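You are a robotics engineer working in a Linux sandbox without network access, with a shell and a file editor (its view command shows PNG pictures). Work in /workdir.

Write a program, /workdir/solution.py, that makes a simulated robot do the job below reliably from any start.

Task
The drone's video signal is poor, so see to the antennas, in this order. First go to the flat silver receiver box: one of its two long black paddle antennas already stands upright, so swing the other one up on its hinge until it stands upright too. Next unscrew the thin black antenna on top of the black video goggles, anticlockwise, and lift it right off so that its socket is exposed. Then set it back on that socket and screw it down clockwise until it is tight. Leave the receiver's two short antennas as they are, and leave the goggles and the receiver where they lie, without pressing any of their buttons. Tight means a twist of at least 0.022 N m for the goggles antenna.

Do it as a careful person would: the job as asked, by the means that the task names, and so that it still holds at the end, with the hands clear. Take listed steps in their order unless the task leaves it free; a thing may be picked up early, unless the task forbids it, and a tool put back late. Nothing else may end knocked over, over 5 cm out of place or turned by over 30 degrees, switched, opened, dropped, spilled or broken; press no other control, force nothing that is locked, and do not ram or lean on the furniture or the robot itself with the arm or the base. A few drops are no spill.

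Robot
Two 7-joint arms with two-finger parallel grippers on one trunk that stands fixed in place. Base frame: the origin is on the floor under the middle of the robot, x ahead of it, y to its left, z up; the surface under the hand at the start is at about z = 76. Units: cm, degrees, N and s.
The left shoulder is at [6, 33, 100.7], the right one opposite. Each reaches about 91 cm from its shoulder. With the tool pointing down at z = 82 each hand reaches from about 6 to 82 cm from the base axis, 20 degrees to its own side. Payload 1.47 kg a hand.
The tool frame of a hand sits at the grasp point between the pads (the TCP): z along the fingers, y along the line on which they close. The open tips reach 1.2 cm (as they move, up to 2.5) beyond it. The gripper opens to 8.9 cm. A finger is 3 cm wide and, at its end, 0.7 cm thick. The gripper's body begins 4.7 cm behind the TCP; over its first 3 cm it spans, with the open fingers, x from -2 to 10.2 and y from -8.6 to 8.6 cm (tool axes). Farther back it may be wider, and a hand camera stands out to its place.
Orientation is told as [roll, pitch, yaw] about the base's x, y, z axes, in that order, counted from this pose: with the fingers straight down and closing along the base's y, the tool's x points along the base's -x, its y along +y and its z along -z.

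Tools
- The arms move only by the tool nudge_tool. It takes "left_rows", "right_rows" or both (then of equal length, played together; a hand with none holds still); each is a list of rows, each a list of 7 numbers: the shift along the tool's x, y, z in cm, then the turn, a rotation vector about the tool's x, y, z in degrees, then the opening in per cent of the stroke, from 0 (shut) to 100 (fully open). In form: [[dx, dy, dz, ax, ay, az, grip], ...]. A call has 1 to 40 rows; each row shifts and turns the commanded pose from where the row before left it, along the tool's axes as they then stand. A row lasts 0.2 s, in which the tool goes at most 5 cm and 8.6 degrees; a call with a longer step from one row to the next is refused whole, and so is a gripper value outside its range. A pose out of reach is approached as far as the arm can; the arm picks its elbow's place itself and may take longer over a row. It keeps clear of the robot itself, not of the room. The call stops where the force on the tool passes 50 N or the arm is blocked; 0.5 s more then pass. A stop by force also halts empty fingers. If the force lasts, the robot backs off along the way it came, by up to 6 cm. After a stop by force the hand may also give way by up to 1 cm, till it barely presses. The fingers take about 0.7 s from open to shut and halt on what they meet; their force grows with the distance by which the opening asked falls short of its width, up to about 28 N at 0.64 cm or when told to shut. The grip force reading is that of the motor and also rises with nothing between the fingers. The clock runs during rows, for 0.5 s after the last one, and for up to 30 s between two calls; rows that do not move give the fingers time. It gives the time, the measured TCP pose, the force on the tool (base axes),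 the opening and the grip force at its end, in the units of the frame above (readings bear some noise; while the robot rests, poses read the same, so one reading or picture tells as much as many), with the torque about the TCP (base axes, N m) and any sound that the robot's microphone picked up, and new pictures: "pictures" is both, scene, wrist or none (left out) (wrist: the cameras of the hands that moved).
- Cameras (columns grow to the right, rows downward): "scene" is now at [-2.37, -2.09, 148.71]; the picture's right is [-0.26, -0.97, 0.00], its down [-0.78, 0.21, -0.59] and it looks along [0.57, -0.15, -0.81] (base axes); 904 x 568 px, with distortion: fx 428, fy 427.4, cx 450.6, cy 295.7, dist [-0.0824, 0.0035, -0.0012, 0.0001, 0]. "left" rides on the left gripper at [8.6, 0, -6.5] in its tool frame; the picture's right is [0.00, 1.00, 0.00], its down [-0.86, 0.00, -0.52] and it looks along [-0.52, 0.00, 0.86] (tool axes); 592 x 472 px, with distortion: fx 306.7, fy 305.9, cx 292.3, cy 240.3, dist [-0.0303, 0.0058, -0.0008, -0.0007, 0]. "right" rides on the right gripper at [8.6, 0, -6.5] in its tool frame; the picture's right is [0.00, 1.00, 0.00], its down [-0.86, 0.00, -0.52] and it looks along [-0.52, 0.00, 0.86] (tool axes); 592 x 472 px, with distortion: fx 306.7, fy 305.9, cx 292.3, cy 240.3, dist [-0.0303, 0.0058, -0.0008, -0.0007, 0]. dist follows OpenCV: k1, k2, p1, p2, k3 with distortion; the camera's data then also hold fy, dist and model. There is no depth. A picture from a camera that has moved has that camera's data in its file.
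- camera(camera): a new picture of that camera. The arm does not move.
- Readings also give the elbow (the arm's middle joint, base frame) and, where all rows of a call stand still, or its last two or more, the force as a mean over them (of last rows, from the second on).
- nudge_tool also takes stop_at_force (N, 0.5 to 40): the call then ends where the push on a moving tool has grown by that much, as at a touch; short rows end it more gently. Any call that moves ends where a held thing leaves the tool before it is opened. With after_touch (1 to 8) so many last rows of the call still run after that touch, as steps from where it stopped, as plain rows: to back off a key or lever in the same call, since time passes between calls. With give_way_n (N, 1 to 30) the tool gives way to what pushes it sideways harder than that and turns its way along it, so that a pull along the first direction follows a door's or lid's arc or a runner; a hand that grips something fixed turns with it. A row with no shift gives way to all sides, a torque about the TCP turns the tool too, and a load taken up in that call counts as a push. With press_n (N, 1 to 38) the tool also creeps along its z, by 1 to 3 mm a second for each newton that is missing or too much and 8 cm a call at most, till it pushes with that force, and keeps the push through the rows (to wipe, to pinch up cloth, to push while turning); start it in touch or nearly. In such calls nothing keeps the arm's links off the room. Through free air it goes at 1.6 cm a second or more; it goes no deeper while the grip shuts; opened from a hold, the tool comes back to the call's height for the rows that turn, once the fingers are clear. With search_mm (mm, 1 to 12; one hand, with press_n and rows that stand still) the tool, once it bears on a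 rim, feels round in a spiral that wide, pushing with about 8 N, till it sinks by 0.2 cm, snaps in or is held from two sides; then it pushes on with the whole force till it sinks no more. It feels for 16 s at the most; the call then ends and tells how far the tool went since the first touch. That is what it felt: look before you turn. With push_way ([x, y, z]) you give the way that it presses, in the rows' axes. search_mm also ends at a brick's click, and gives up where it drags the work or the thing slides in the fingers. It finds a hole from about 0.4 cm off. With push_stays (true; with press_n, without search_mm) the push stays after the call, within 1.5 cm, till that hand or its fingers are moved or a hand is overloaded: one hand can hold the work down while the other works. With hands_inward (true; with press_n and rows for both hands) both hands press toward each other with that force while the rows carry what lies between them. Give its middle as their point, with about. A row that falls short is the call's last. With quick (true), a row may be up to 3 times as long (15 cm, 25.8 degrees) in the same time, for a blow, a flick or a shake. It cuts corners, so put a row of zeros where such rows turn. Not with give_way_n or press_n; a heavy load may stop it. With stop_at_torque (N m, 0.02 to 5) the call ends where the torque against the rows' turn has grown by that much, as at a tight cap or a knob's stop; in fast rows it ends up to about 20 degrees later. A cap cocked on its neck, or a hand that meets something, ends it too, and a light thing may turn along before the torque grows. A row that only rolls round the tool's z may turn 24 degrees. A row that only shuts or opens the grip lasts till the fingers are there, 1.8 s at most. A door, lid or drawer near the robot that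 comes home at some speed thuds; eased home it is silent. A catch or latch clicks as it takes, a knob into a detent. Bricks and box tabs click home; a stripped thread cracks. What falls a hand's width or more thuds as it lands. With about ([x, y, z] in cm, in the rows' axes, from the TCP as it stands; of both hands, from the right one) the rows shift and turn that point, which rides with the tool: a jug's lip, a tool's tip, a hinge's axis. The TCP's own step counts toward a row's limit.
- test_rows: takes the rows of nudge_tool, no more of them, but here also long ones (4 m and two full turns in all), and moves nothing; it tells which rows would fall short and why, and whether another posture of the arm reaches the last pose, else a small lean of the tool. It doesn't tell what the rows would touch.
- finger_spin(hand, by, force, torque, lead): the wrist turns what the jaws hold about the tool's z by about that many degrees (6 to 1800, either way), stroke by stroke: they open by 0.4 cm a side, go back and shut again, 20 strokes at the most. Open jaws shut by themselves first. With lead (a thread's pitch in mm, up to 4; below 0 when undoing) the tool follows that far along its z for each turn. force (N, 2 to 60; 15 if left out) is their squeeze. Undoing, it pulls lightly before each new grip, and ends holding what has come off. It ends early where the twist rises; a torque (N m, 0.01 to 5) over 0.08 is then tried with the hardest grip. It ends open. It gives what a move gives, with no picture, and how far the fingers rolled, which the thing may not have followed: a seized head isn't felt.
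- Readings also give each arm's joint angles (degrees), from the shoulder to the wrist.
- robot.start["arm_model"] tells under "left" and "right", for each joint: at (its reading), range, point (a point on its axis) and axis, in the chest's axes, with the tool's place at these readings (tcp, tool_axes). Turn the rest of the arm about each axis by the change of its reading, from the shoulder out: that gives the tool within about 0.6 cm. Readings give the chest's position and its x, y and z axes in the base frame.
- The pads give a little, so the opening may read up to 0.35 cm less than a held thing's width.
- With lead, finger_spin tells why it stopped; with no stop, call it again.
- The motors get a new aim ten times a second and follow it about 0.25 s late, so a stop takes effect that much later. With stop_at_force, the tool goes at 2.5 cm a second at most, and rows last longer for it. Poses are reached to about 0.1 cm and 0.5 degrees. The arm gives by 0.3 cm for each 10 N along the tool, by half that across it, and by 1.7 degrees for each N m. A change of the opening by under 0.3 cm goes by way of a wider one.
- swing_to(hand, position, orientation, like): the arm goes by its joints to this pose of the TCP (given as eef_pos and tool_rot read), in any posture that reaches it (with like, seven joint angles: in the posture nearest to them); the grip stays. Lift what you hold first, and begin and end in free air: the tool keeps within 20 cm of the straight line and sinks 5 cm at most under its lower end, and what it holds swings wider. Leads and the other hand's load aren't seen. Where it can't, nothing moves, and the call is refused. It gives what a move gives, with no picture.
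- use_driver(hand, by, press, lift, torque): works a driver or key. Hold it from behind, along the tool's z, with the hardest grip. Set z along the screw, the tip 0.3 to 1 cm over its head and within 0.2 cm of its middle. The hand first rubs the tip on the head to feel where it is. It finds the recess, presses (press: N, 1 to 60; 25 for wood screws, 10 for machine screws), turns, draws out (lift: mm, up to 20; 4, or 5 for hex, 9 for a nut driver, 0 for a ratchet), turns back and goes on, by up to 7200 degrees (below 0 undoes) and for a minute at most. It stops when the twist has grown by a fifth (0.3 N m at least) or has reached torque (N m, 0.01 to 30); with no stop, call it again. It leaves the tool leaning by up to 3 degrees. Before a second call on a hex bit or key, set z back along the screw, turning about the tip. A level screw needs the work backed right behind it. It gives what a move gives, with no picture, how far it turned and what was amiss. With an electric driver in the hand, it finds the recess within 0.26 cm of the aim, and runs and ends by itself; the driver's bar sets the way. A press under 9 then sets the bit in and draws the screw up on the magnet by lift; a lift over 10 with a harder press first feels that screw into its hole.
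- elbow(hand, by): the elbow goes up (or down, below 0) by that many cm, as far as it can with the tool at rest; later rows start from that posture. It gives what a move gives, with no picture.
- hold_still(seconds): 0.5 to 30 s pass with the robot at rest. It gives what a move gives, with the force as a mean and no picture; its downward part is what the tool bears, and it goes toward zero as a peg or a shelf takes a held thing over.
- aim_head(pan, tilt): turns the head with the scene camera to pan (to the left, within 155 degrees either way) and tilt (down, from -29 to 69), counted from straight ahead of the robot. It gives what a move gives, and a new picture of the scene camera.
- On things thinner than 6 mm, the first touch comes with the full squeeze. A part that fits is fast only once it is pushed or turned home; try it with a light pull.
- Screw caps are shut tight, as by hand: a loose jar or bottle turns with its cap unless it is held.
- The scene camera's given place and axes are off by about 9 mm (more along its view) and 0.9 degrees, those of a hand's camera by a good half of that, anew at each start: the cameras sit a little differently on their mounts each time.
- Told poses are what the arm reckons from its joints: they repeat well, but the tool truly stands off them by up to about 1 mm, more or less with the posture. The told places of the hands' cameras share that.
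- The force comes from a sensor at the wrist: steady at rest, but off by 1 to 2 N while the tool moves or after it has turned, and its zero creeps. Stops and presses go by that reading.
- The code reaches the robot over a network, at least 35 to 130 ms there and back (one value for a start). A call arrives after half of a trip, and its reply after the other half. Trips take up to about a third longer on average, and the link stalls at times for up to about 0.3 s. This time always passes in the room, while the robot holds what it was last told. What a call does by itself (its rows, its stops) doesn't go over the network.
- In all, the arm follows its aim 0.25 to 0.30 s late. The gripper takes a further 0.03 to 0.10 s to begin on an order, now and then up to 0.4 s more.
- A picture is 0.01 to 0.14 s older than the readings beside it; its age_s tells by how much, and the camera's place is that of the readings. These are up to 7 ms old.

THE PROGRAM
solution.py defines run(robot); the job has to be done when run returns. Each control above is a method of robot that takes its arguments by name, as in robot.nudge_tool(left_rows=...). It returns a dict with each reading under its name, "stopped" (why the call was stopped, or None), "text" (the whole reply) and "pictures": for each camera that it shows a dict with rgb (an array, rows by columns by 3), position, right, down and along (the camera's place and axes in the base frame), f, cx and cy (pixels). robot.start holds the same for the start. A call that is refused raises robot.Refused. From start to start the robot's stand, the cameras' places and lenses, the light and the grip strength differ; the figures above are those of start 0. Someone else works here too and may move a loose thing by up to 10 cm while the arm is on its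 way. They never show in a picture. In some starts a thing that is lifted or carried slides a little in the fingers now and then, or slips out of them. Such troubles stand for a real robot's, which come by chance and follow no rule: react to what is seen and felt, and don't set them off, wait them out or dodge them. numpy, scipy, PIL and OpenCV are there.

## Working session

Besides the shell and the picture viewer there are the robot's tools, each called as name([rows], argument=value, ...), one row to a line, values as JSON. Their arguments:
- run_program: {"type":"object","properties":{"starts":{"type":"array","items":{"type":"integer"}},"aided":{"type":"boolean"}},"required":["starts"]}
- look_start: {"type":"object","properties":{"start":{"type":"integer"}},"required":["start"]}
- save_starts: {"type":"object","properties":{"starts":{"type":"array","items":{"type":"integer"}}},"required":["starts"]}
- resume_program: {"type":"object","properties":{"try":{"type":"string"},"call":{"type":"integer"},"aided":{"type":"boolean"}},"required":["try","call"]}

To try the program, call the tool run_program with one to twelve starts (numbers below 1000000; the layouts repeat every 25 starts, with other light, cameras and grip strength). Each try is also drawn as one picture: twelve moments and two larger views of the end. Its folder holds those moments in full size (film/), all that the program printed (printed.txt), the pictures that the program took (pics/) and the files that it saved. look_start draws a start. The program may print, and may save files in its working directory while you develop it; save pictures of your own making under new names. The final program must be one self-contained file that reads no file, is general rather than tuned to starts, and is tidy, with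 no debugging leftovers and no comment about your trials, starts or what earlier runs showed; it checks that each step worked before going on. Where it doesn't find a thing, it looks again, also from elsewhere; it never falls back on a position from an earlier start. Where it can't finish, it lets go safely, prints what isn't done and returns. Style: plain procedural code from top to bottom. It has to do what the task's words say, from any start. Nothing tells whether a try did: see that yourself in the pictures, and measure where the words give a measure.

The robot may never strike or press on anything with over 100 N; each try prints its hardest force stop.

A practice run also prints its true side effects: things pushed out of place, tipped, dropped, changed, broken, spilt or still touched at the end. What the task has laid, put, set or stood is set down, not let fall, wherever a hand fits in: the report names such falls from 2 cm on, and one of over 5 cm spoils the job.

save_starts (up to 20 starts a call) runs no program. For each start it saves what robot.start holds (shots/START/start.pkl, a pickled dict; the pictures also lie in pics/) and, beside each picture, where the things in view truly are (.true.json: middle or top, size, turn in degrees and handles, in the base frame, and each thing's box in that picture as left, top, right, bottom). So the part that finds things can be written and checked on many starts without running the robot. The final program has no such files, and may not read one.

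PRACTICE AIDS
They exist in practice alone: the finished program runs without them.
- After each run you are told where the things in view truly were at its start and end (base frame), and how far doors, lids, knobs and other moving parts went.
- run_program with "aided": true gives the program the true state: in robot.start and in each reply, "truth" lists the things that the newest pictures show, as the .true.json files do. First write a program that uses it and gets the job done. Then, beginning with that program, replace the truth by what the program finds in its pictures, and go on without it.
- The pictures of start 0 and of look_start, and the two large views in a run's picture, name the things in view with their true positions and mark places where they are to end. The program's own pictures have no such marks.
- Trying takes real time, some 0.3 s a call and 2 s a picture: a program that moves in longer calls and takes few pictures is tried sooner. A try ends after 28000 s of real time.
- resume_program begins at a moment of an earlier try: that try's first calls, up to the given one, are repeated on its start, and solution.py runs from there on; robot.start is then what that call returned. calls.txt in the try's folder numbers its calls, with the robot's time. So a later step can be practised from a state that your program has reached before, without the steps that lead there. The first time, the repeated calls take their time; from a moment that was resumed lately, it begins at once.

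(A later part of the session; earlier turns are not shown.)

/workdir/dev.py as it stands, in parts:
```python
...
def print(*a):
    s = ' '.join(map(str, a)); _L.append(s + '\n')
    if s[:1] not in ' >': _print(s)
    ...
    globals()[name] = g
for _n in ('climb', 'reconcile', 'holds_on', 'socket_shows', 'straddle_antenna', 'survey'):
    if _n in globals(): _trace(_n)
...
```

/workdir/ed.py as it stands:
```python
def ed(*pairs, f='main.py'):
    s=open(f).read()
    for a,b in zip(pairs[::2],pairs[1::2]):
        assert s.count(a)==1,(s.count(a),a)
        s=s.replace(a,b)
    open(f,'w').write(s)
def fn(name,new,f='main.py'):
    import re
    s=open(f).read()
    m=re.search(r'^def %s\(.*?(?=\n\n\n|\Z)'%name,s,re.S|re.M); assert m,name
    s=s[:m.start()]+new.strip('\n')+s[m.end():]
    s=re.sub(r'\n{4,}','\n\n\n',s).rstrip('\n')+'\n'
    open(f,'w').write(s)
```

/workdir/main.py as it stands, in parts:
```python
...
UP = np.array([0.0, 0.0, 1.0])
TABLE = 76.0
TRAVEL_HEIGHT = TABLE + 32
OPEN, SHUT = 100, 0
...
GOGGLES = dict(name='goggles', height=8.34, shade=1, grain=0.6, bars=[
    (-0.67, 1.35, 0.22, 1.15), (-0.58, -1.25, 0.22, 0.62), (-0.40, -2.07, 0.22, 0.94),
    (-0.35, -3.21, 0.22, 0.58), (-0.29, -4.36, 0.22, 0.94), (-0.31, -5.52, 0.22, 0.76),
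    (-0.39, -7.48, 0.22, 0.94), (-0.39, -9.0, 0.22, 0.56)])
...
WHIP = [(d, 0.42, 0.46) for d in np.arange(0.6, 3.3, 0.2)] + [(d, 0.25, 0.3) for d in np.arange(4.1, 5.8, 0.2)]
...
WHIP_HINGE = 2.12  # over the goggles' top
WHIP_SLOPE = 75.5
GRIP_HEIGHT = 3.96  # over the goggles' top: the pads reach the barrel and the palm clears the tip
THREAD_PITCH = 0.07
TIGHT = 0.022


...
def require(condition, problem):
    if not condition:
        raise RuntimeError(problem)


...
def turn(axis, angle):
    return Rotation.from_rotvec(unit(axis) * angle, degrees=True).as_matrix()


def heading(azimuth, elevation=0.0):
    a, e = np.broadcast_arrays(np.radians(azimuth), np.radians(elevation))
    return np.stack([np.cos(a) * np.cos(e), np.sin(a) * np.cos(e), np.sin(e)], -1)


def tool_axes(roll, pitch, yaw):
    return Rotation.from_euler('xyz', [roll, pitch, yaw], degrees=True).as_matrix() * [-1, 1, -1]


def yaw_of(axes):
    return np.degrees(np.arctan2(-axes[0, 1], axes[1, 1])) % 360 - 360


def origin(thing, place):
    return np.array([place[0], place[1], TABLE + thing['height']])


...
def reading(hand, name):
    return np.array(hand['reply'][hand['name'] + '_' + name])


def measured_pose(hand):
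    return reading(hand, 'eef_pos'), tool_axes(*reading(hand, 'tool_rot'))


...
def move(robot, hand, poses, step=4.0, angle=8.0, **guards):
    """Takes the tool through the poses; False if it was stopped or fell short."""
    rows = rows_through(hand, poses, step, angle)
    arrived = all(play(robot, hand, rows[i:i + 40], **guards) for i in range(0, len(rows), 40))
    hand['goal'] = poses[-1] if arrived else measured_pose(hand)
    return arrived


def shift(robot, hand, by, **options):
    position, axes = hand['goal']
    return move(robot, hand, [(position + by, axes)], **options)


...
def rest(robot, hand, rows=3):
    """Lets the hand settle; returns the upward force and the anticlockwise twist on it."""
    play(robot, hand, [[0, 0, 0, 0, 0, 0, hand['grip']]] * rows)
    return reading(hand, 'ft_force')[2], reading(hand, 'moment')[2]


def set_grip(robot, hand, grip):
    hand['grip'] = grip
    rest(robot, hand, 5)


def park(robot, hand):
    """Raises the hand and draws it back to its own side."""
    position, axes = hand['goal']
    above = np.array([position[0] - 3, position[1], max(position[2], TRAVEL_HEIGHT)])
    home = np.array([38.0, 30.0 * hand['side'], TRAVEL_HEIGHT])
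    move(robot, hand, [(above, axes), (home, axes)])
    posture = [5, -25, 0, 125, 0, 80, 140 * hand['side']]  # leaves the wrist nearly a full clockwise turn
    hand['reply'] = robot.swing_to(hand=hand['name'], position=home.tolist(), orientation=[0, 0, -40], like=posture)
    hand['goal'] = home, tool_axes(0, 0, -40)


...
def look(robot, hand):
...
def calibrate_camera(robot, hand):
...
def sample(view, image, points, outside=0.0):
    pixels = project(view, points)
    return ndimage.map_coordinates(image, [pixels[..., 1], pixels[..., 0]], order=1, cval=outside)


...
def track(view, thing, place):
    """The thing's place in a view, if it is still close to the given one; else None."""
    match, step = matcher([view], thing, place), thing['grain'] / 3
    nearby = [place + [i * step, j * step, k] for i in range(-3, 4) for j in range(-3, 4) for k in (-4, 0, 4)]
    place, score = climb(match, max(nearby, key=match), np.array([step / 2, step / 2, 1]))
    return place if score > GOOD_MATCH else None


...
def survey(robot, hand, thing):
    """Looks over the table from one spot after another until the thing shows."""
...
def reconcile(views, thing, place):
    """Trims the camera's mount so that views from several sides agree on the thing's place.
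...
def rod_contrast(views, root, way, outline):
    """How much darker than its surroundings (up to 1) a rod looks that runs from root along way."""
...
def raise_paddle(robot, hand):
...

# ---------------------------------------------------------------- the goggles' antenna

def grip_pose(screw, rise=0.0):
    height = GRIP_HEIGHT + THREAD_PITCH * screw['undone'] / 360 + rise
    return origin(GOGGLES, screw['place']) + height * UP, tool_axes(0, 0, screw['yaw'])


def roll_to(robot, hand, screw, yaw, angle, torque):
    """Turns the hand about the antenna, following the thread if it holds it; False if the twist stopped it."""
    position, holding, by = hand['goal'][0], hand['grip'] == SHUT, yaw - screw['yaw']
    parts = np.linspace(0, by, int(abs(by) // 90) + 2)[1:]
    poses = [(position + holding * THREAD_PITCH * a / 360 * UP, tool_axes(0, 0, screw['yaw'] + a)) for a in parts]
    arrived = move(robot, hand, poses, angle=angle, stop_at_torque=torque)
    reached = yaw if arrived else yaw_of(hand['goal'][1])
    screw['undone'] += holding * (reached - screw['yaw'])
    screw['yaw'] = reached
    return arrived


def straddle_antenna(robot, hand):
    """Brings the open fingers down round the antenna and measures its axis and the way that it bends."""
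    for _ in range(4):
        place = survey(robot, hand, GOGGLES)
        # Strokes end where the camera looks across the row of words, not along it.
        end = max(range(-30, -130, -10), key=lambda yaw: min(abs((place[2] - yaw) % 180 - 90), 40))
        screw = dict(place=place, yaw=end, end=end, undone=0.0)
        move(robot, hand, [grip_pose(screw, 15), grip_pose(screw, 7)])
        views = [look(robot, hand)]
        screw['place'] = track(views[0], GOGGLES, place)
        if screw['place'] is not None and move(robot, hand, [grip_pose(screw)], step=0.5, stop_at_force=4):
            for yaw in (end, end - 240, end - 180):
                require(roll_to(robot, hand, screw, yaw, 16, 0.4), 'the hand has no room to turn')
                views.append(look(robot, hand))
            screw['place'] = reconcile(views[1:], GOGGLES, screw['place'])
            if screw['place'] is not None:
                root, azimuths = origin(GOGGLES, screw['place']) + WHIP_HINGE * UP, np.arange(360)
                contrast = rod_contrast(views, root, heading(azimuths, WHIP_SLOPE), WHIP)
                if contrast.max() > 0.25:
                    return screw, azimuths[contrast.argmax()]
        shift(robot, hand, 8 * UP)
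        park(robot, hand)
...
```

resume_program(try="runs/012_start10", call=118, aided=true)

```text
start 10: the program ran to its end; ended at 304 s after 64 calls; force stops 0; side effects: goggles antenna is still touched; picture: runs/014_start10/film.png
truly, at the start (base frame, cm): first receiver paddle antenna middle [63.6, 31.1, 78.7], turned to 13.7 degrees (shut 14.0, open 90.0); video goggles middle [48.1, -27.3, 80.3], turned -79.0 degrees; goggles antenna middle [54.1, -21.6, 88.5], turned -79.0 degrees; front left motor middle [68.7, 23.7, 97.0], turned to -0.0 degrees (shut 0.0, open 360.0); second receiver paddle antenna middle [62.7, 22.0, 83.9], turned to 90.0 degrees (shut 13.0, open 90.0); goggles search button middle [53.4, -20.5, 84.3], slid to -0.0 (shut 0.0, open 0.1); first receiver stub antenna middle [56.7, 26.8, 77.2], turned to -0.0 degrees (shut 0.0, open 90.0); video receiver middle [56.0, 20.6, 77.0], turned -66.0 degrees; goggles channel up button middle [54.4, -25.0, 84.2], slid to -0.0 (shut 0.0, open 0.1); goggles menu button middle [54.9, -27.2, 84.2], slid to -0.0 (shut 0.0, open 0.1); front right motor middle [68.7, -22.3, 97.0], turned to -0.0 degrees (shut 0.0, open 360.0); goggles band down button middle [55.3, -29.2, 84.2], slid to -0.0 (shut 0.0, open 0.1); second receiver stub antenna middle [61.2, 17.1, 77.2], turned to -0.0 degrees (shut 0.0, open 90.0); goggles channel down button middle [55.6, -30.7, 84.2], slid to -0.0 (shut 0.0, open 0.1); goggles top strap middle [37.6, -29.0, 80.2], its own corners [[39.8, -29.6, 84.3], [39.7, -27.2, 84.3], [34.7, -28.6, 76.3], [35.2, -30.9, 76.3]], 61% lying open; first goggles side strap middle [34.6, -21.2, 77.7], its own corners [[40.1, -20.1, 79.5], [38.8, -20.2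, 81.6], [30.7, -26.9, 76.3], [33.1, -26.9, 76.3]], 59% lying open
truly, at the end (base frame, cm): first receiver paddle antenna middle [61.4, 24.8, 83.7], turned to 89.3 degrees (shut 14.0, open 90.0); video goggles middle [48.8, -25.2, 80.3], turned -60.0 degrees; goggles antenna middle [54.1, -21.9, 89.6], turned -133.0 degrees; goggles channel up button middle [54.0, -21.0, 84.2], slid to -0.0 (shut 0.0, open 0.1); goggles power button middle [53.3, -20.0, 84.2], slid to -0.0 (shut 0.0, open 0.1); goggles search button middle [51.5, -17.1, 84.3], slid to -0.0 (shut 0.0, open 0.1); front right motor middle [68.7, -22.3, 97.0], turned to -0.0 degrees (shut 0.0, open 360.0); transmitter power button middle [68.2, -18.3, 81.7], slid to -0.0 (shut 0.0, open 0.1); transmitter bind button middle [68.6, -17.0, 81.7], slid to -0.0 (shut 0.0, open 0.1); transmitter beeper button middle [69.0, -15.7, 81.7], slid to -0.0 (shut 0.0, open 0.1); transmitter calibrate button middle [69.4, -14.3, 81.7], slid to -0.0 (shut 0.0, open 0.1); pitch stick middle [71.7, -23.7, 83.0], turned to 0.0 degrees (shut 0.0, open 25.0); goggles top strap middle [38.8, -29.6, 80.4], its own corners [[41.8, -30.2, 84.3], [40.9, -28.0, 84.3], [36.1, -28.9, 76.3], [36.5, -31.2, 76.3]], 63% lying open; roll gimbal middle [71.7, -23.6, 81.1], turned to -0.0 degrees (shut 0.0, open 25.0); action camera middle [68.1, 0.7, 90.1], turned -90.0 degrees; radio transmitter middle [71.0, -17.1, 78.6], turned -107.0 degrees
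truly, parts that move: first receiver paddle antenna turns from 14 (shut) to 90 (open) degrees: 13.7 at the start, 13.7 to 89.3 on the way, 89.3 at the end; front left motor turns from 0 (shut) to 360 (open) degrees: -0 at the start, -0 to -0 on the way, -0 at the end; second receiver paddle antenna turns from 13 (shut) to 90 (open) degrees: 90 at the start, 90 to 90 on the way, 90 at the end; goggles search button slides from 0 (shut) to 1 (open) mm: -0 at the start, -0 to -0 on the way, -0 at the end; first receiver stub antenna turns from 0 (shut) to 90 (open) degrees: -0 at the start, -0 to -0 on the way, -0 at the end; goggles channel up button slides from 0 (shut) to 1 (open) mm: -0 at the start, -0 to 1 on the way, -0 at the end; goggles menu button slides from 0 (shut) to 1 (open) mm: -0 at the start, -0 to -0 on the way, -0 at the end; front right motor turns from 0 (shut) to 360 (open) degrees: -0 at the start, -0 to -0 on the way, -0 at the end
case 0 5 arrived False rise 0.01 F [-0.1 -0.1  0. ] ant [54.6, -22.2, 88.5] y-133.0 t5 f84.5 gog [48.3, -27.1] -79.0
turned True [   0.     4.9 -119.8] [ 0.5  1.  -0.1] -0.02 ant [53.4, -22.2, 88.6] y137.0 t0 f84.6 gog [48.3, -27.2] -79.0
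pull -1.3
pull after undoing 0.4
up ant [54.1, -22.0, 89.8] y-133.0 t5 f85.8 gog [48.4, -27.2] -80.0
case 0 -9 arrived False rise 0.14 F [0.8 1.  0. ] ant [54.0, -21.9, 88.6] y-133.0 t0 f84.6 gog [48.3, -27.2] -78.0
turned False [  0.   -8.9 -41.4] [-0.1  0.2  0.3] -0.02 ant [54.0, -22.0, 88.6] y-145.0 t0 f84.6 gog [48.3, -27.2] -78.0
pull -3.1
pull after undoing -0.4
up ant [54.5, -22.2, 89.5] y-133.0 t9 f85.4 gog [48.2, -27.3] -78.0
case 0 13 arrived False rise 0.13 F [ 0.1 -0.2  0.2] ant [55.2, -22.6, 88.2] y-133.0 t22 f84.0 gog [48.2, -27.3] -78.0
turned True [  -0.3   13.1 -120.1] [0.1 0.4 0. ] -0.03 ant [52.8, -23.1, 88.1] y137.0 t22 f84.0 gog [48.2, -27.3] -78.0
pull 0.2
pull after undoing -0.3
up ant [54.5, -22.2, 89.6] y-134.0 t9 f85.5 gog [48.2, -27.3] -78.0
case 0 -20 arrived False rise 0.00 F [ 0.  -0.1  1.1] ant [52.9, -21.2, 88.3] y-133.0 t24 f84.2 gog [48.7, -25.4] -60.0
turned True [  -0.1  -20.1 -119.6] [0.  0.6 0.5] -0.01 ant [54.2, -20.9, 88.2] y138.0 t25 f84.2 gog [48.8, -25.3] -59.0
pull 0.6
pull after undoing 0.4
up ant [54.1, -21.9, 89.6] y-133.0 t5 f85.6 gog [48.8, -25.2] -60.0
```

```bash
cd /workdir && cat > exp2.py <<'EOF'


def run(robot):
    hand = dict(name='right', side=-1, reply=robot.start, grip=SHUT, mount={})
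    hand['goal'] = measured_pose(hand)
    def truth():
        T = {t['name']: t for t in robot.camera(camera='right')['truth']}
        a, g = T['goggles antenna'], T['video goggles']
        return f"ant y{a['yaw']} gog {g['centre'][:2]} {g['yaw']}"
    screw = dict(yaw=yaw_of(hand['goal'][1]), undone=0)
    out = []
    for i in range(26):
        roll_to(robot, hand, screw, screw['yaw'] - 2, 1, 0.3)
        first = reading(hand, 'moment')[2]
        m = [rest(robot, hand)[1] for _ in range(6)]
        print('%.1f %.2f | %.3f %.3f' % (reading(hand, 'tool_rot')[2], first, np.mean(m[:3]), np.mean(m[3:])), truth() if i in (0, 17, 19, 21, 23, 25) else '')
    set_grip(robot, hand, OPEN)
    print(np.mean([rest(robot, hand)[1] for _ in range(8)]), truth())
    print([t for t in robot.camera(camera='right')['truth'] if t['name'] == 'goggles antenna'])
EOF
cat main.py exp2.py > solution.py
```

```text
(no output)
```

resume_program(try="runs/012_start13", call=166, aided=true)

```text
start 13: the program ran to its end; ended at 493 s after 199 calls; force stops 0; side effects: none; picture: runs/015_start13/film.png
truly, at the start (base frame, cm): first receiver paddle antenna middle [63.6, 31.1, 78.7], turned to 13.7 degrees (shut 14.0, open 90.0); video goggles middle [48.1, -27.3, 80.3], turned -79.0 degrees; goggles antenna middle [54.1, -21.6, 88.5], turned -79.0 degrees; goggles search button middle [53.4, -20.5, 84.3], slid to -0.0 (shut 0.0, open 0.1); goggles power button middle [54.1, -23.8, 84.2], slid to -0.0 (shut 0.0, open 0.1); goggles channel up button middle [54.4, -25.0, 84.2], slid to -0.0 (shut 0.0, open 0.1); goggles band up button middle [54.7, -26.1, 84.2], slid to -0.0 (shut 0.0, open 0.1); goggles menu button middle [54.9, -27.2, 84.2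], slid to -0.0 (shut 0.0, open 0.1); goggles band down button middle [55.3, -29.2, 84.2], slid to -0.0 (shut 0.0, open 0.1); first goggles side strap middle [34.6, -21.2, 77.7], its own corners [[40.1, -20.1, 79.5], [38.8, -20.2, 81.6], [30.7, -26.9, 76.3], [33.1, -26.9, 76.3]], 59% lying open; goggles channel down button middle [55.6, -30.7, 84.2], slid to -0.0 (shut 0.0, open 0.1); goggles top strap middle [37.6, -29.0, 80.2], its own corners [[39.8, -29.6, 84.3], [39.7, -27.2, 84.3], [34.7, -28.6, 76.3], [35.2, -30.9, 76.3]], 61% lying open; camera power button middle [68.1, -2.7, 90.6], slid to -0.0 (shut 0.0, open 0.1); camera record button middle [65.9, 2.7, 90.6], slid to -0.0 (shut 0.0, open 0.1); action camera middle [68.1, 0.7, 90.1], turned -90.0 degrees; front left motor middle [68.7, 23.7, 97.0], turned to -0.0 degrees (shut 0.0, open 360.0)
truly, at the end (base frame, cm): first receiver paddle antenna middle [61.3, 24.7, 83.7], turned to 89.4 degrees (shut 14.0, open 90.0); video goggles middle [47.6, -26.5, 80.3], turned -84.0 degrees; goggles antenna middle [53.1, -21.0, 88.5], turned 36.0 degrees; goggles search button middle [53.3, -20.1, 84.3], slid to -0.0 (shut 0.0, open 0.1); goggles power button middle [53.8, -23.5, 84.2], slid to -0.0 (shut 0.0, open 0.1); goggles channel up button middle [54.0, -24.7, 84.2], slid to -0.0 (shut 0.0, open 0.1); goggles band up button middle [54.2, -25.8, 84.2], slid to -0.0 (shut 0.0, open 0.1); goggles menu button middle [54.3, -27.0, 84.2], slid to -0.0 (shut 0.0, open 0.1); goggles band down button middle [54.6, -28.9, 84.2], slid to -0.0 (shut 0.0, open 0.1); goggles channel down button middle [54.7, -30.5, 84.2], slid to -0.0 (shut 0.0, open 0.1); transmitter power button middle [68.2, -18.3, 81.7], slid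 to -0.0 (shut 0.0, open 0.1); transmitter bind button middle [68.6, -17.0, 81.7], slid to -0.0 (shut 0.0, open 0.1); front right motor middle [68.7, -22.3, 97.0], turned to -0.0 degrees (shut 0.0, open 360.0); transmitter beeper button middle [69.0, -15.7, 81.7], slid to -0.0 (shut 0.0, open 0.1); transmitter calibrate button middle [69.4, -14.3, 81.7], slid to -0.0 (shut 0.0, open 0.1); goggles top strap middle [37.5, -28.0, 80.2], its own corners [[39.1, -28.2, 84.3], [39.2, -25.8, 84.3], [34.8, -28.0, 76.3], [35.5, -30.3, 76.3]], 60% lying open
truly, parts that move: first receiver paddle antenna turns from 14 (shut) to 90 (open) degrees: 13.7 at the start, 13.7 to 89.4 on the way, 89.4 at the end; goggles search button slides from 0 (shut) to 1 (open) mm: -0 at the start, -0 to -0 on the way, -0 at the end; goggles power button slides from 0 (shut) to 1 (open) mm: -0 at the start, -0 to -0 on the way, -0 at the end; goggles channel up button slides from 0 (shut) to 1 (open) mm: -0 at the start, -0 to -0 on the way, -0 at the end; goggles band up button slides from 0 (shut) to 1 (open) mm: -0 at the start, -0 to -0 on the way, -0 at the end; goggles menu button slides from 0 (shut) to 1 (open) mm: -0 at the start, -0 to -0 on the way, -0 at the end; goggles band down button slides from 0 (shut) to 1 (open) mm: -0 at the start, -0 to -0 on the way, -0 at the end; goggles channel down button slides from 0 (shut) to 1 (open) mm: -0 at the start, -0 to -0 on the way, -0 at the end
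-171.6 -0.01 | -0.007 0.000 ant y84.0 gog [48.2, -27.1] -76.0
-173.7 0.00 | -0.003 -0.003 
-175.8 0.02 | 0.017 0.010 
-177.8 0.00 | 0.000 -0.003 
179.9 0.00 | 0.000 0.000 
178.3 0.01 | 0.010 0.010 
176.1 0.01 | 0.003 0.000 
174.1 0.00 | -0.007 -0.007 
172.0 0.01 | 0.003 0.000 
170.2 0.01 | 0.010 0.010 
168.0 0.01 | 0.007 0.010 
166.2 0.02 | 0.010 0.003 
164.2 0.02 | 0.013 0.010 
162.1 0.03 | 0.023 0.020 
160.0 0.03 | 0.023 0.010 
158.1 0.03 | 0.020 0.017 
156.0 0.03 | 0.020 0.010 
154.2 0.02 | 0.013 0.010 ant y50.0 gog [48.2, -27.0] -76.0
151.8 0.03 | 0.020 0.020 
150.1 0.02 | 0.017 0.017 ant y46.0 gog [48.2, -27.0] -76.0
147.9 0.03 | 0.020 0.020 
146.2 0.14 | 0.103 0.087 ant y43.0 gog [48.2, -27.0] -77.0
144.2 0.12 | 0.097 0.083 
142.1 0.14 | 0.093 0.073 ant y40.0 gog [47.9, -26.8] -80.0
140.1 0.08 | 0.067 0.067 
138.3 0.07 | 0.087 0.090 ant y36.0 gog [47.6, -26.5] -84.0
0.0 ant y36.0 gog [47.6, -26.5] -84.0
[{'name': 'goggles antenna', 'centre': [53.1, -21.0, 88.5], 'size': [1.2, 2.3, 7.9], 'yaw': 36.0, 'tilt': 0, 'foot_top_z': [84.5, 92.4]}]
```

```bash
cd /workdir && cat > e1.py <<'EOF'
from ed import *
s=open('main.py').read()
i=s.index("# ---------------------------------------------------------------- the goggles' antenna")
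s=s[:i]+'''# ---------------------------------------------------------------- the goggles' antenna

def holds_antenna(hand):
    return 0.6 < reading(hand, 'width') < 1.5


def socket_shows(view, place):
    x, y = np.mgrid[-0.5:0.5:0.04, -0.5:0.5:0.04]
    red, _, blue = np.moveaxis(view['rgb'].astype(float), -1, 0)
    gold = sample(view, red - blue, origin(GOGGLES, place) + np.stack([x, y, 0 * x + 0.3], -1)) > 25
    return gold.mean() > 0.1


def grip_pose(screw, rise=0.0):
    height = GRIP_HEIGHT + THREAD_PITCH * screw['undone'] / 360 + rise
    return origin(GOGGLES, screw['place']) + height * UP, tool_axes(0, 0, screw['yaw'])


def roll_to(robot, hand, screw, yaw, angle):
    """Turns the hand about the antenna, following the thread while it holds it."""
    position, holding, by = hand['goal'][0], hand['grip'] == SHUT, yaw - screw['yaw']
    parts = np.linspace(0, by, int(abs(by) // 90) + 2)[1:]
    poses = [(position + holding * THREAD_PITCH * a / 360 * UP, tool_axes(0, 0, screw['yaw'] + a)) for a in parts]
    require(move(robot, hand, poses, angle=angle, stop_at_torque=0.4), 'something keeps the hand from turning')
    screw['undone'] += holding * by
    screw['yaw'] = yaw


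def regrip(robot, hand, screw, yaw):
    """Lets go, turns the hand to yaw, centres it on the socket as now seen and grips."""
    set_grip(robot, hand, OPEN)
    roll_to(robot, hand, screw, yaw, 16)
    place = track(look(robot, hand), GOGGLES, screw['place'])
    if place is not None:
        screw['place'] = place
    move(robot, hand, [grip_pose(screw)])
    set_grip(robot, hand, SHUT)
    require(holds_antenna(hand), 'the antenna is not between the fingers')


def grasp_antenna(robot, hand):
    """Finds the antenna and grips it from above; returns the state of the screwing."""
    for _ in range(4):
        place = survey(robot, hand, GOGGLES)
        # Strokes end where the camera looks across the row of words, not along it.
        end = max(range(-30, -130, -10), key=lambda yaw: min(abs((place[2] - yaw) % 180 - 90), 40))
        screw = dict(place=place, yaw=end, end=end, undone=0.0)
        move(robot, hand, [grip_pose(screw, 15), grip_pose(screw, 7)])
        views = [look(robot, hand)]
        screw['place'] = track(views[0], GOGGLES, place)
        if screw['place'] is not None and move(robot, hand, [grip_pose(screw)], step=0.5, stop_at_force=4):
            for yaw in (end, end - 240, end - 180):
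                roll_to(robot, hand, screw, yaw, 16)
                views.append(look(robot, hand))
            screw['place'] = reconcile(views[1:], GOGGLES, screw['place'])
            if screw['place'] is not None:
                root, bends = origin(GOGGLES, screw['place']) + WHIP_HINGE * UP, np.arange(360)
                contrast = rod_contrast(views, root, heading(bends, WHIP_SLOPE), WHIP)
                if contrast.max() > 0.25:
                    regrip(robot, hand, screw, end - (end - bends[contrast.argmax()]) % 180)  # across the bend
                    return screw
        shift(robot, hand, 8 * UP)
        park(robot, hand)
    raise RuntimeError("the goggles' antenna could not be made out")


def comes_off(robot, hand, screw):
    """Tries the antenna with a light pull; it is off if nothing resists and the socket comes to light."""
    pose, (before, _) = hand['goal'], rest(robot, hand)
    for rise in (0.3, 0.3, 0.6):
        shift(robot, hand, rise * UP)
        if before - rest(robot, hand)[0] > 1.5:
            break
    else:
        if socket_shows(look(robot, hand), screw['place']):
            return True
    move(robot, hand, [pose], step=0.15, stop_at_force=6)
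    return False


def unscrew(robot, hand, screw):
    """Undoes the antenna and lifts it clear; returns an angle through which its thread still held."""
    start, thread = screw['undone'], 0.0
    for _ in range(12):
        roll_to(robot, hand, screw, screw['end'], 8)
        if comes_off(robot, hand, screw):
            move(robot, hand, [grip_pose(screw, LIFT)], step=0.5)
            return thread
        thread = screw['undone'] - start
        regrip(robot, hand, screw, screw['end'] - 180)
    raise RuntimeError('the antenna does not come off')


def set_on_socket(robot, hand, screw):
    """Lowers the antenna onto the bare socket until it bears, however far it sticks out of the fingers."""
    for _ in range(3):
        view = look(robot, hand)
        require(holds_antenna(hand), 'the antenna slipped out of the fingers')
        screw['place'] = track(view, GOGGLES, screw['place'])
        if screw['place'] is not None and socket_shows(view, screw['place']):
            move(robot, hand, [grip_pose(screw, 1.5)], step=0.5)
            move(robot, hand, [grip_pose(screw, -0.5)], step=0.1, stop_at_force=3)
            return
        shift(robot, hand, 10 * UP, step=1)
        screw['place'] = survey(robot, hand, GOGGLES)
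        move(robot, hand, [grip_pose(screw, 15), grip_pose(screw, LIFT)], step=1)
    raise RuntimeError('the socket does not show')


def screw_down(robot, hand, screw, thread):
    """Turns the antenna in until it is tight and lets go; False if the thread does not take or is crossed."""
    start, twists = screw['undone'], [rest(robot, hand)[1]]
    while start - screw['undone'] < thread + 360:
        require(holds_antenna(hand), 'the antenna slipped out of the fingers')
        if screw['yaw'] <= screw['end'] - 200:
            if comes_off(robot, hand, screw):
                return False
            regrip(robot, hand, screw, screw['yaw'] + 180)
        runs_freely = start - screw['undone'] < thread - 60 and twists[-1] - np.median(twists) < TIGHT
        roll_to(robot, hand, screw, screw['yaw'] - (10 if runs_freely else 2), 5 if runs_freely else 1)
        twists.append(reading(hand, 'moment')[2])
        held = np.mean(twists[-5:])
        if held - np.median(twists) > 1.7 * TIGHT:
            if start - screw['undone'] < thread / 2:
                return False
            set_grip(robot, hand, OPEN)
            twist = held - np.mean([rest(robot, hand)[1] for _ in range(4)])
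            if twist > 1.3 * TIGHT:
                print(f'The antenna is tight at {twist:.3f} N m.')
                return True
            set_grip(robot, hand, SHUT)
    raise RuntimeError('the antenna does not get tight')


def refit(robot, hand, screw, thread):
    for _ in range(4):
        set_on_socket(robot, hand, screw)
        if screw_down(robot, hand, screw, thread):
            return
        unscrew(robot, hand, screw)
    raise RuntimeError('the thread does not take')


# ---------------------------------------------------------------- the job

def let_go(robot, hand):
    """Lowers what the hand holds until it bears, opens the fingers and draws them clear."""
    if holds_antenna(hand):
        shift(robot, hand, (TABLE - hand['goal'][0][2]) * UP, step=0.3, stop_at_force=3)
    set_grip(robot, hand, OPEN)
    retreat(robot, hand)


def run(robot):
    left, right = (dict(name=name, side=side, reply=robot.start, grip=OPEN, mount={})
                   for name, side in (('left', 1), ('right', -1)))
    left['goal'], right['goal'] = measured_pose(left), measured_pose(right)
    to_do = ['standing the paddle upright', "lifting the goggles' antenna off", 'screwing that antenna back on']
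    try:
        for hand in (right, left):
            park(robot, hand)
            calibrate_camera(robot, hand)
        raise_paddle(robot, left)
        to_do.pop(0)
        retreat(robot, left)
        screw = grasp_antenna(robot, right)
        thread = unscrew(robot, right, screw)
        to_do.pop(0)
        refit(robot, right, screw, thread)
    except (RuntimeError, robot.Refused) as problem:
        print(f"Not done: {', '.join(to_do)}; {problem}.")
    for hand in (right, left):
        let_go(robot, hand)
'''
open('main.py','w').write(s)
fn('park','''
def retreat(robot, hand):
    """Raises the hand and draws it back to its own side."""
    position, axes = hand['goal']
    above = np.array([position[0], position[1], max(position[2], TRAVEL_HEIGHT)])
    move(robot, hand, [(above, axes), (np.array([38.0, 30.0 * hand['side'], TRAVEL_HEIGHT]), axes)])


def park(robot, hand):
    """Draws the hand back into a posture that leaves the wrist nearly a full clockwise turn."""
    retreat(robot, hand)
    home, posture = hand['goal'][0], [5, -25, 0, 125, 0, 80, 140 * hand['side']]
    hand['reply'] = robot.swing_to(hand=hand['name'], position=home.tolist(), orientation=[0, 0, -40], like=posture)
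    hand['goal'] = home, tool_axes(0, 0, -40)
''')
ed("THREAD_PITCH = 0.07\n","THREAD_PITCH = 0.07\nLIFT = 6.0\n",
   "    above = np.array([position[0], position[1], max","    above = np.array([position[0] - 3, position[1], max")
ed("'holds_on', 'socket_shows', 'straddle_antenna', 'survey'","'comes_off', 'socket_shows', 'grasp_antenna', 'survey', 'unscrew', 'screw_down', 'set_on_socket'",f='dev.py')
EOF
python3 e1.py && python3 -c "import main" && cat main.py dev.py > solution.py; cat runs/012_start9/log.txt | sed -n 1,40p | grep -v 'button\|stub' | cut -c1-140 | head -40
```

```text
  #1 r 6 [37.9, -30.04, 107.97] [0.1, 0.1, 0.0] [-0.3, 0.4, 0.0] 0.01 w 8.89  
  #2 r 0 [37.99, -29.98, 108.02] [-0.2, 0.0, -40.1] [-0.1, -0.6, -0.3] 0.0 w 8.89  
  #3 r 4 [38.03, -29.98, 108.07] [0.3, 19.8, -24.9] [0.0, -0.5, 0.6] -0.01 w 8.89  
  #4 r 1 [38.03, -30.0, 108.02] [0.2, 19.9, -25.1] [-0.2, -0.4, 0.0] -0.03 w 8.89  
  #5 pic[0] right
      TRUTH goggles antenna [59.1, -26.6, 88.5] -79.0 0 [84.5, 92.4]
      TRUTH video receiver [61.0, 15.6, 77.0] -66.0 0 [76.0, 78.0]
  #6 r 4 [37.94, -30.01, 107.99] [0.1, 0.0, -40.0] [0.1, -0.3, -0.3] -0.01 w 8.89  
  #7 r 1 [37.96, -29.99, 108.01] [0.1, 0.0, -39.9] [0.3, -0.4, -0.5] -0.01 w 8.89  
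  #8 pic[1] right
  #9 r 2 [38.05, -30.01, 108.04] [0.1, 0.0, -39.9] [-0.1, 0.0, 0.0] 0.01 w 8.89  
  #10 r 0 [37.98, -30.01, 107.98] [0.1, 0.0, -39.9] [-0.2, -0.2, -0.3] 0.0 w 8.89  
  #11 l 5 [37.99, 30.05, 107.96] [-0.1, 0.0, -0.1] [-0.2, 0.3, -0.3] 0.01 w 8.89  
  #12 l 0 [38.01, 30.03, 108.01] [0.0, 0.1, -39.9] [-0.4, -0.1, -0.1] -0.02 w 8.89  
  #13 l 4 [38.0, 30.05, 107.97] [-0.1, 20.0, -25.2] [-0.1, -0.2, -0.2] -0.03 w 8.89  
  #14 l 1 [38.01, 30.02, 108.02] [-0.1, 20.0, -25.2] [-0.2, 0.0, -0.4] -0.02 w 8.89  
  #15 pic[2] left
  #16 l 2 [37.99, 30.04, 107.96] [-0.1, 20.0, -25.2] [0.1, 0.1, 0.2] -0.01 w 8.89  
  #17 l 0 [38.01, 30.05, 108.0] [-0.1, 0.1, -40.0] [-0.3, -0.5, 0.1] -0.02 w 8.89  
  #18 l 4 [47.36, 31.0, 107.98] [-0.2, 0.1, -39.9] [0.0, 0.0, 0.2] -0.02 w 8.89  
  #19 l 1 [47.29, 31.0, 107.96] [-0.1, 0.1, -40.0] [-0.3, -0.2, -0.2] -0.02 w 8.89  
  #20 pic[3] left
> climb (array([66.74, 18.61, 25.39]), np.float64(0.8081646025644568))
> survey [66.74 18.61 25.39]
  #21 l 30 [66.06, 10.12, 101.96] [0.1, 0.0, 85.4] [-0.1, -0.3, -0.2] -0.05 w 8.89  
  #22 l 1 [66.08, 10.17, 101.99] [0.1, 0.1, 85.5] [-0.1, -0.2, -0.3] -0.04 w 8.89  
  #23 pic[4] left
  #24 l 30 [61.28, 25.06, 102.06] [0.1, -0.2, -49.6] [0.0, -0.5, -0.6] -0.02 w 8.89  
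  #25 l 1 [61.28, 25.05, 102.04] [0.1, -0.1, -49.8] [0.0, -0.3, -0.4] -0.02 w 8.89  
  #26 pic[5] left
  #27 l 6 [53.66, 24.54, 94.71] [0.1, -25.1, -24.5] [-0.4, 0.1, 0.1] 0.0 w 8.89  
  #28 l 1 [53.7, 24.57, 94.73] [0.1, -25.0, -24.5] [-0.2, -0.2, -0.2] 0.01 w 8.89  
  #29 pic[6] left
> climb (array([67.18, 18.31, 25.92]), np.float64(0.8914350382704339))
> climb (array([66.86, 18.6 , 25.23]), np.float64(0.8300075676593521))
> climb (array([67.08, 18.53, 25.81, -0.35,  0.42]), np.float64(0.8653957448730262))
> reconcile (array([67.08, 18.53, 25.81]), array([ 8.7 ,  0.37, -6.56]))
> climb (array([70.18, 14.39]), np.float64(0.4746013581752777))
> climb (array([144.09,  88.76]), np.float64(0.6694707870483398))
  test every row is in reach
```

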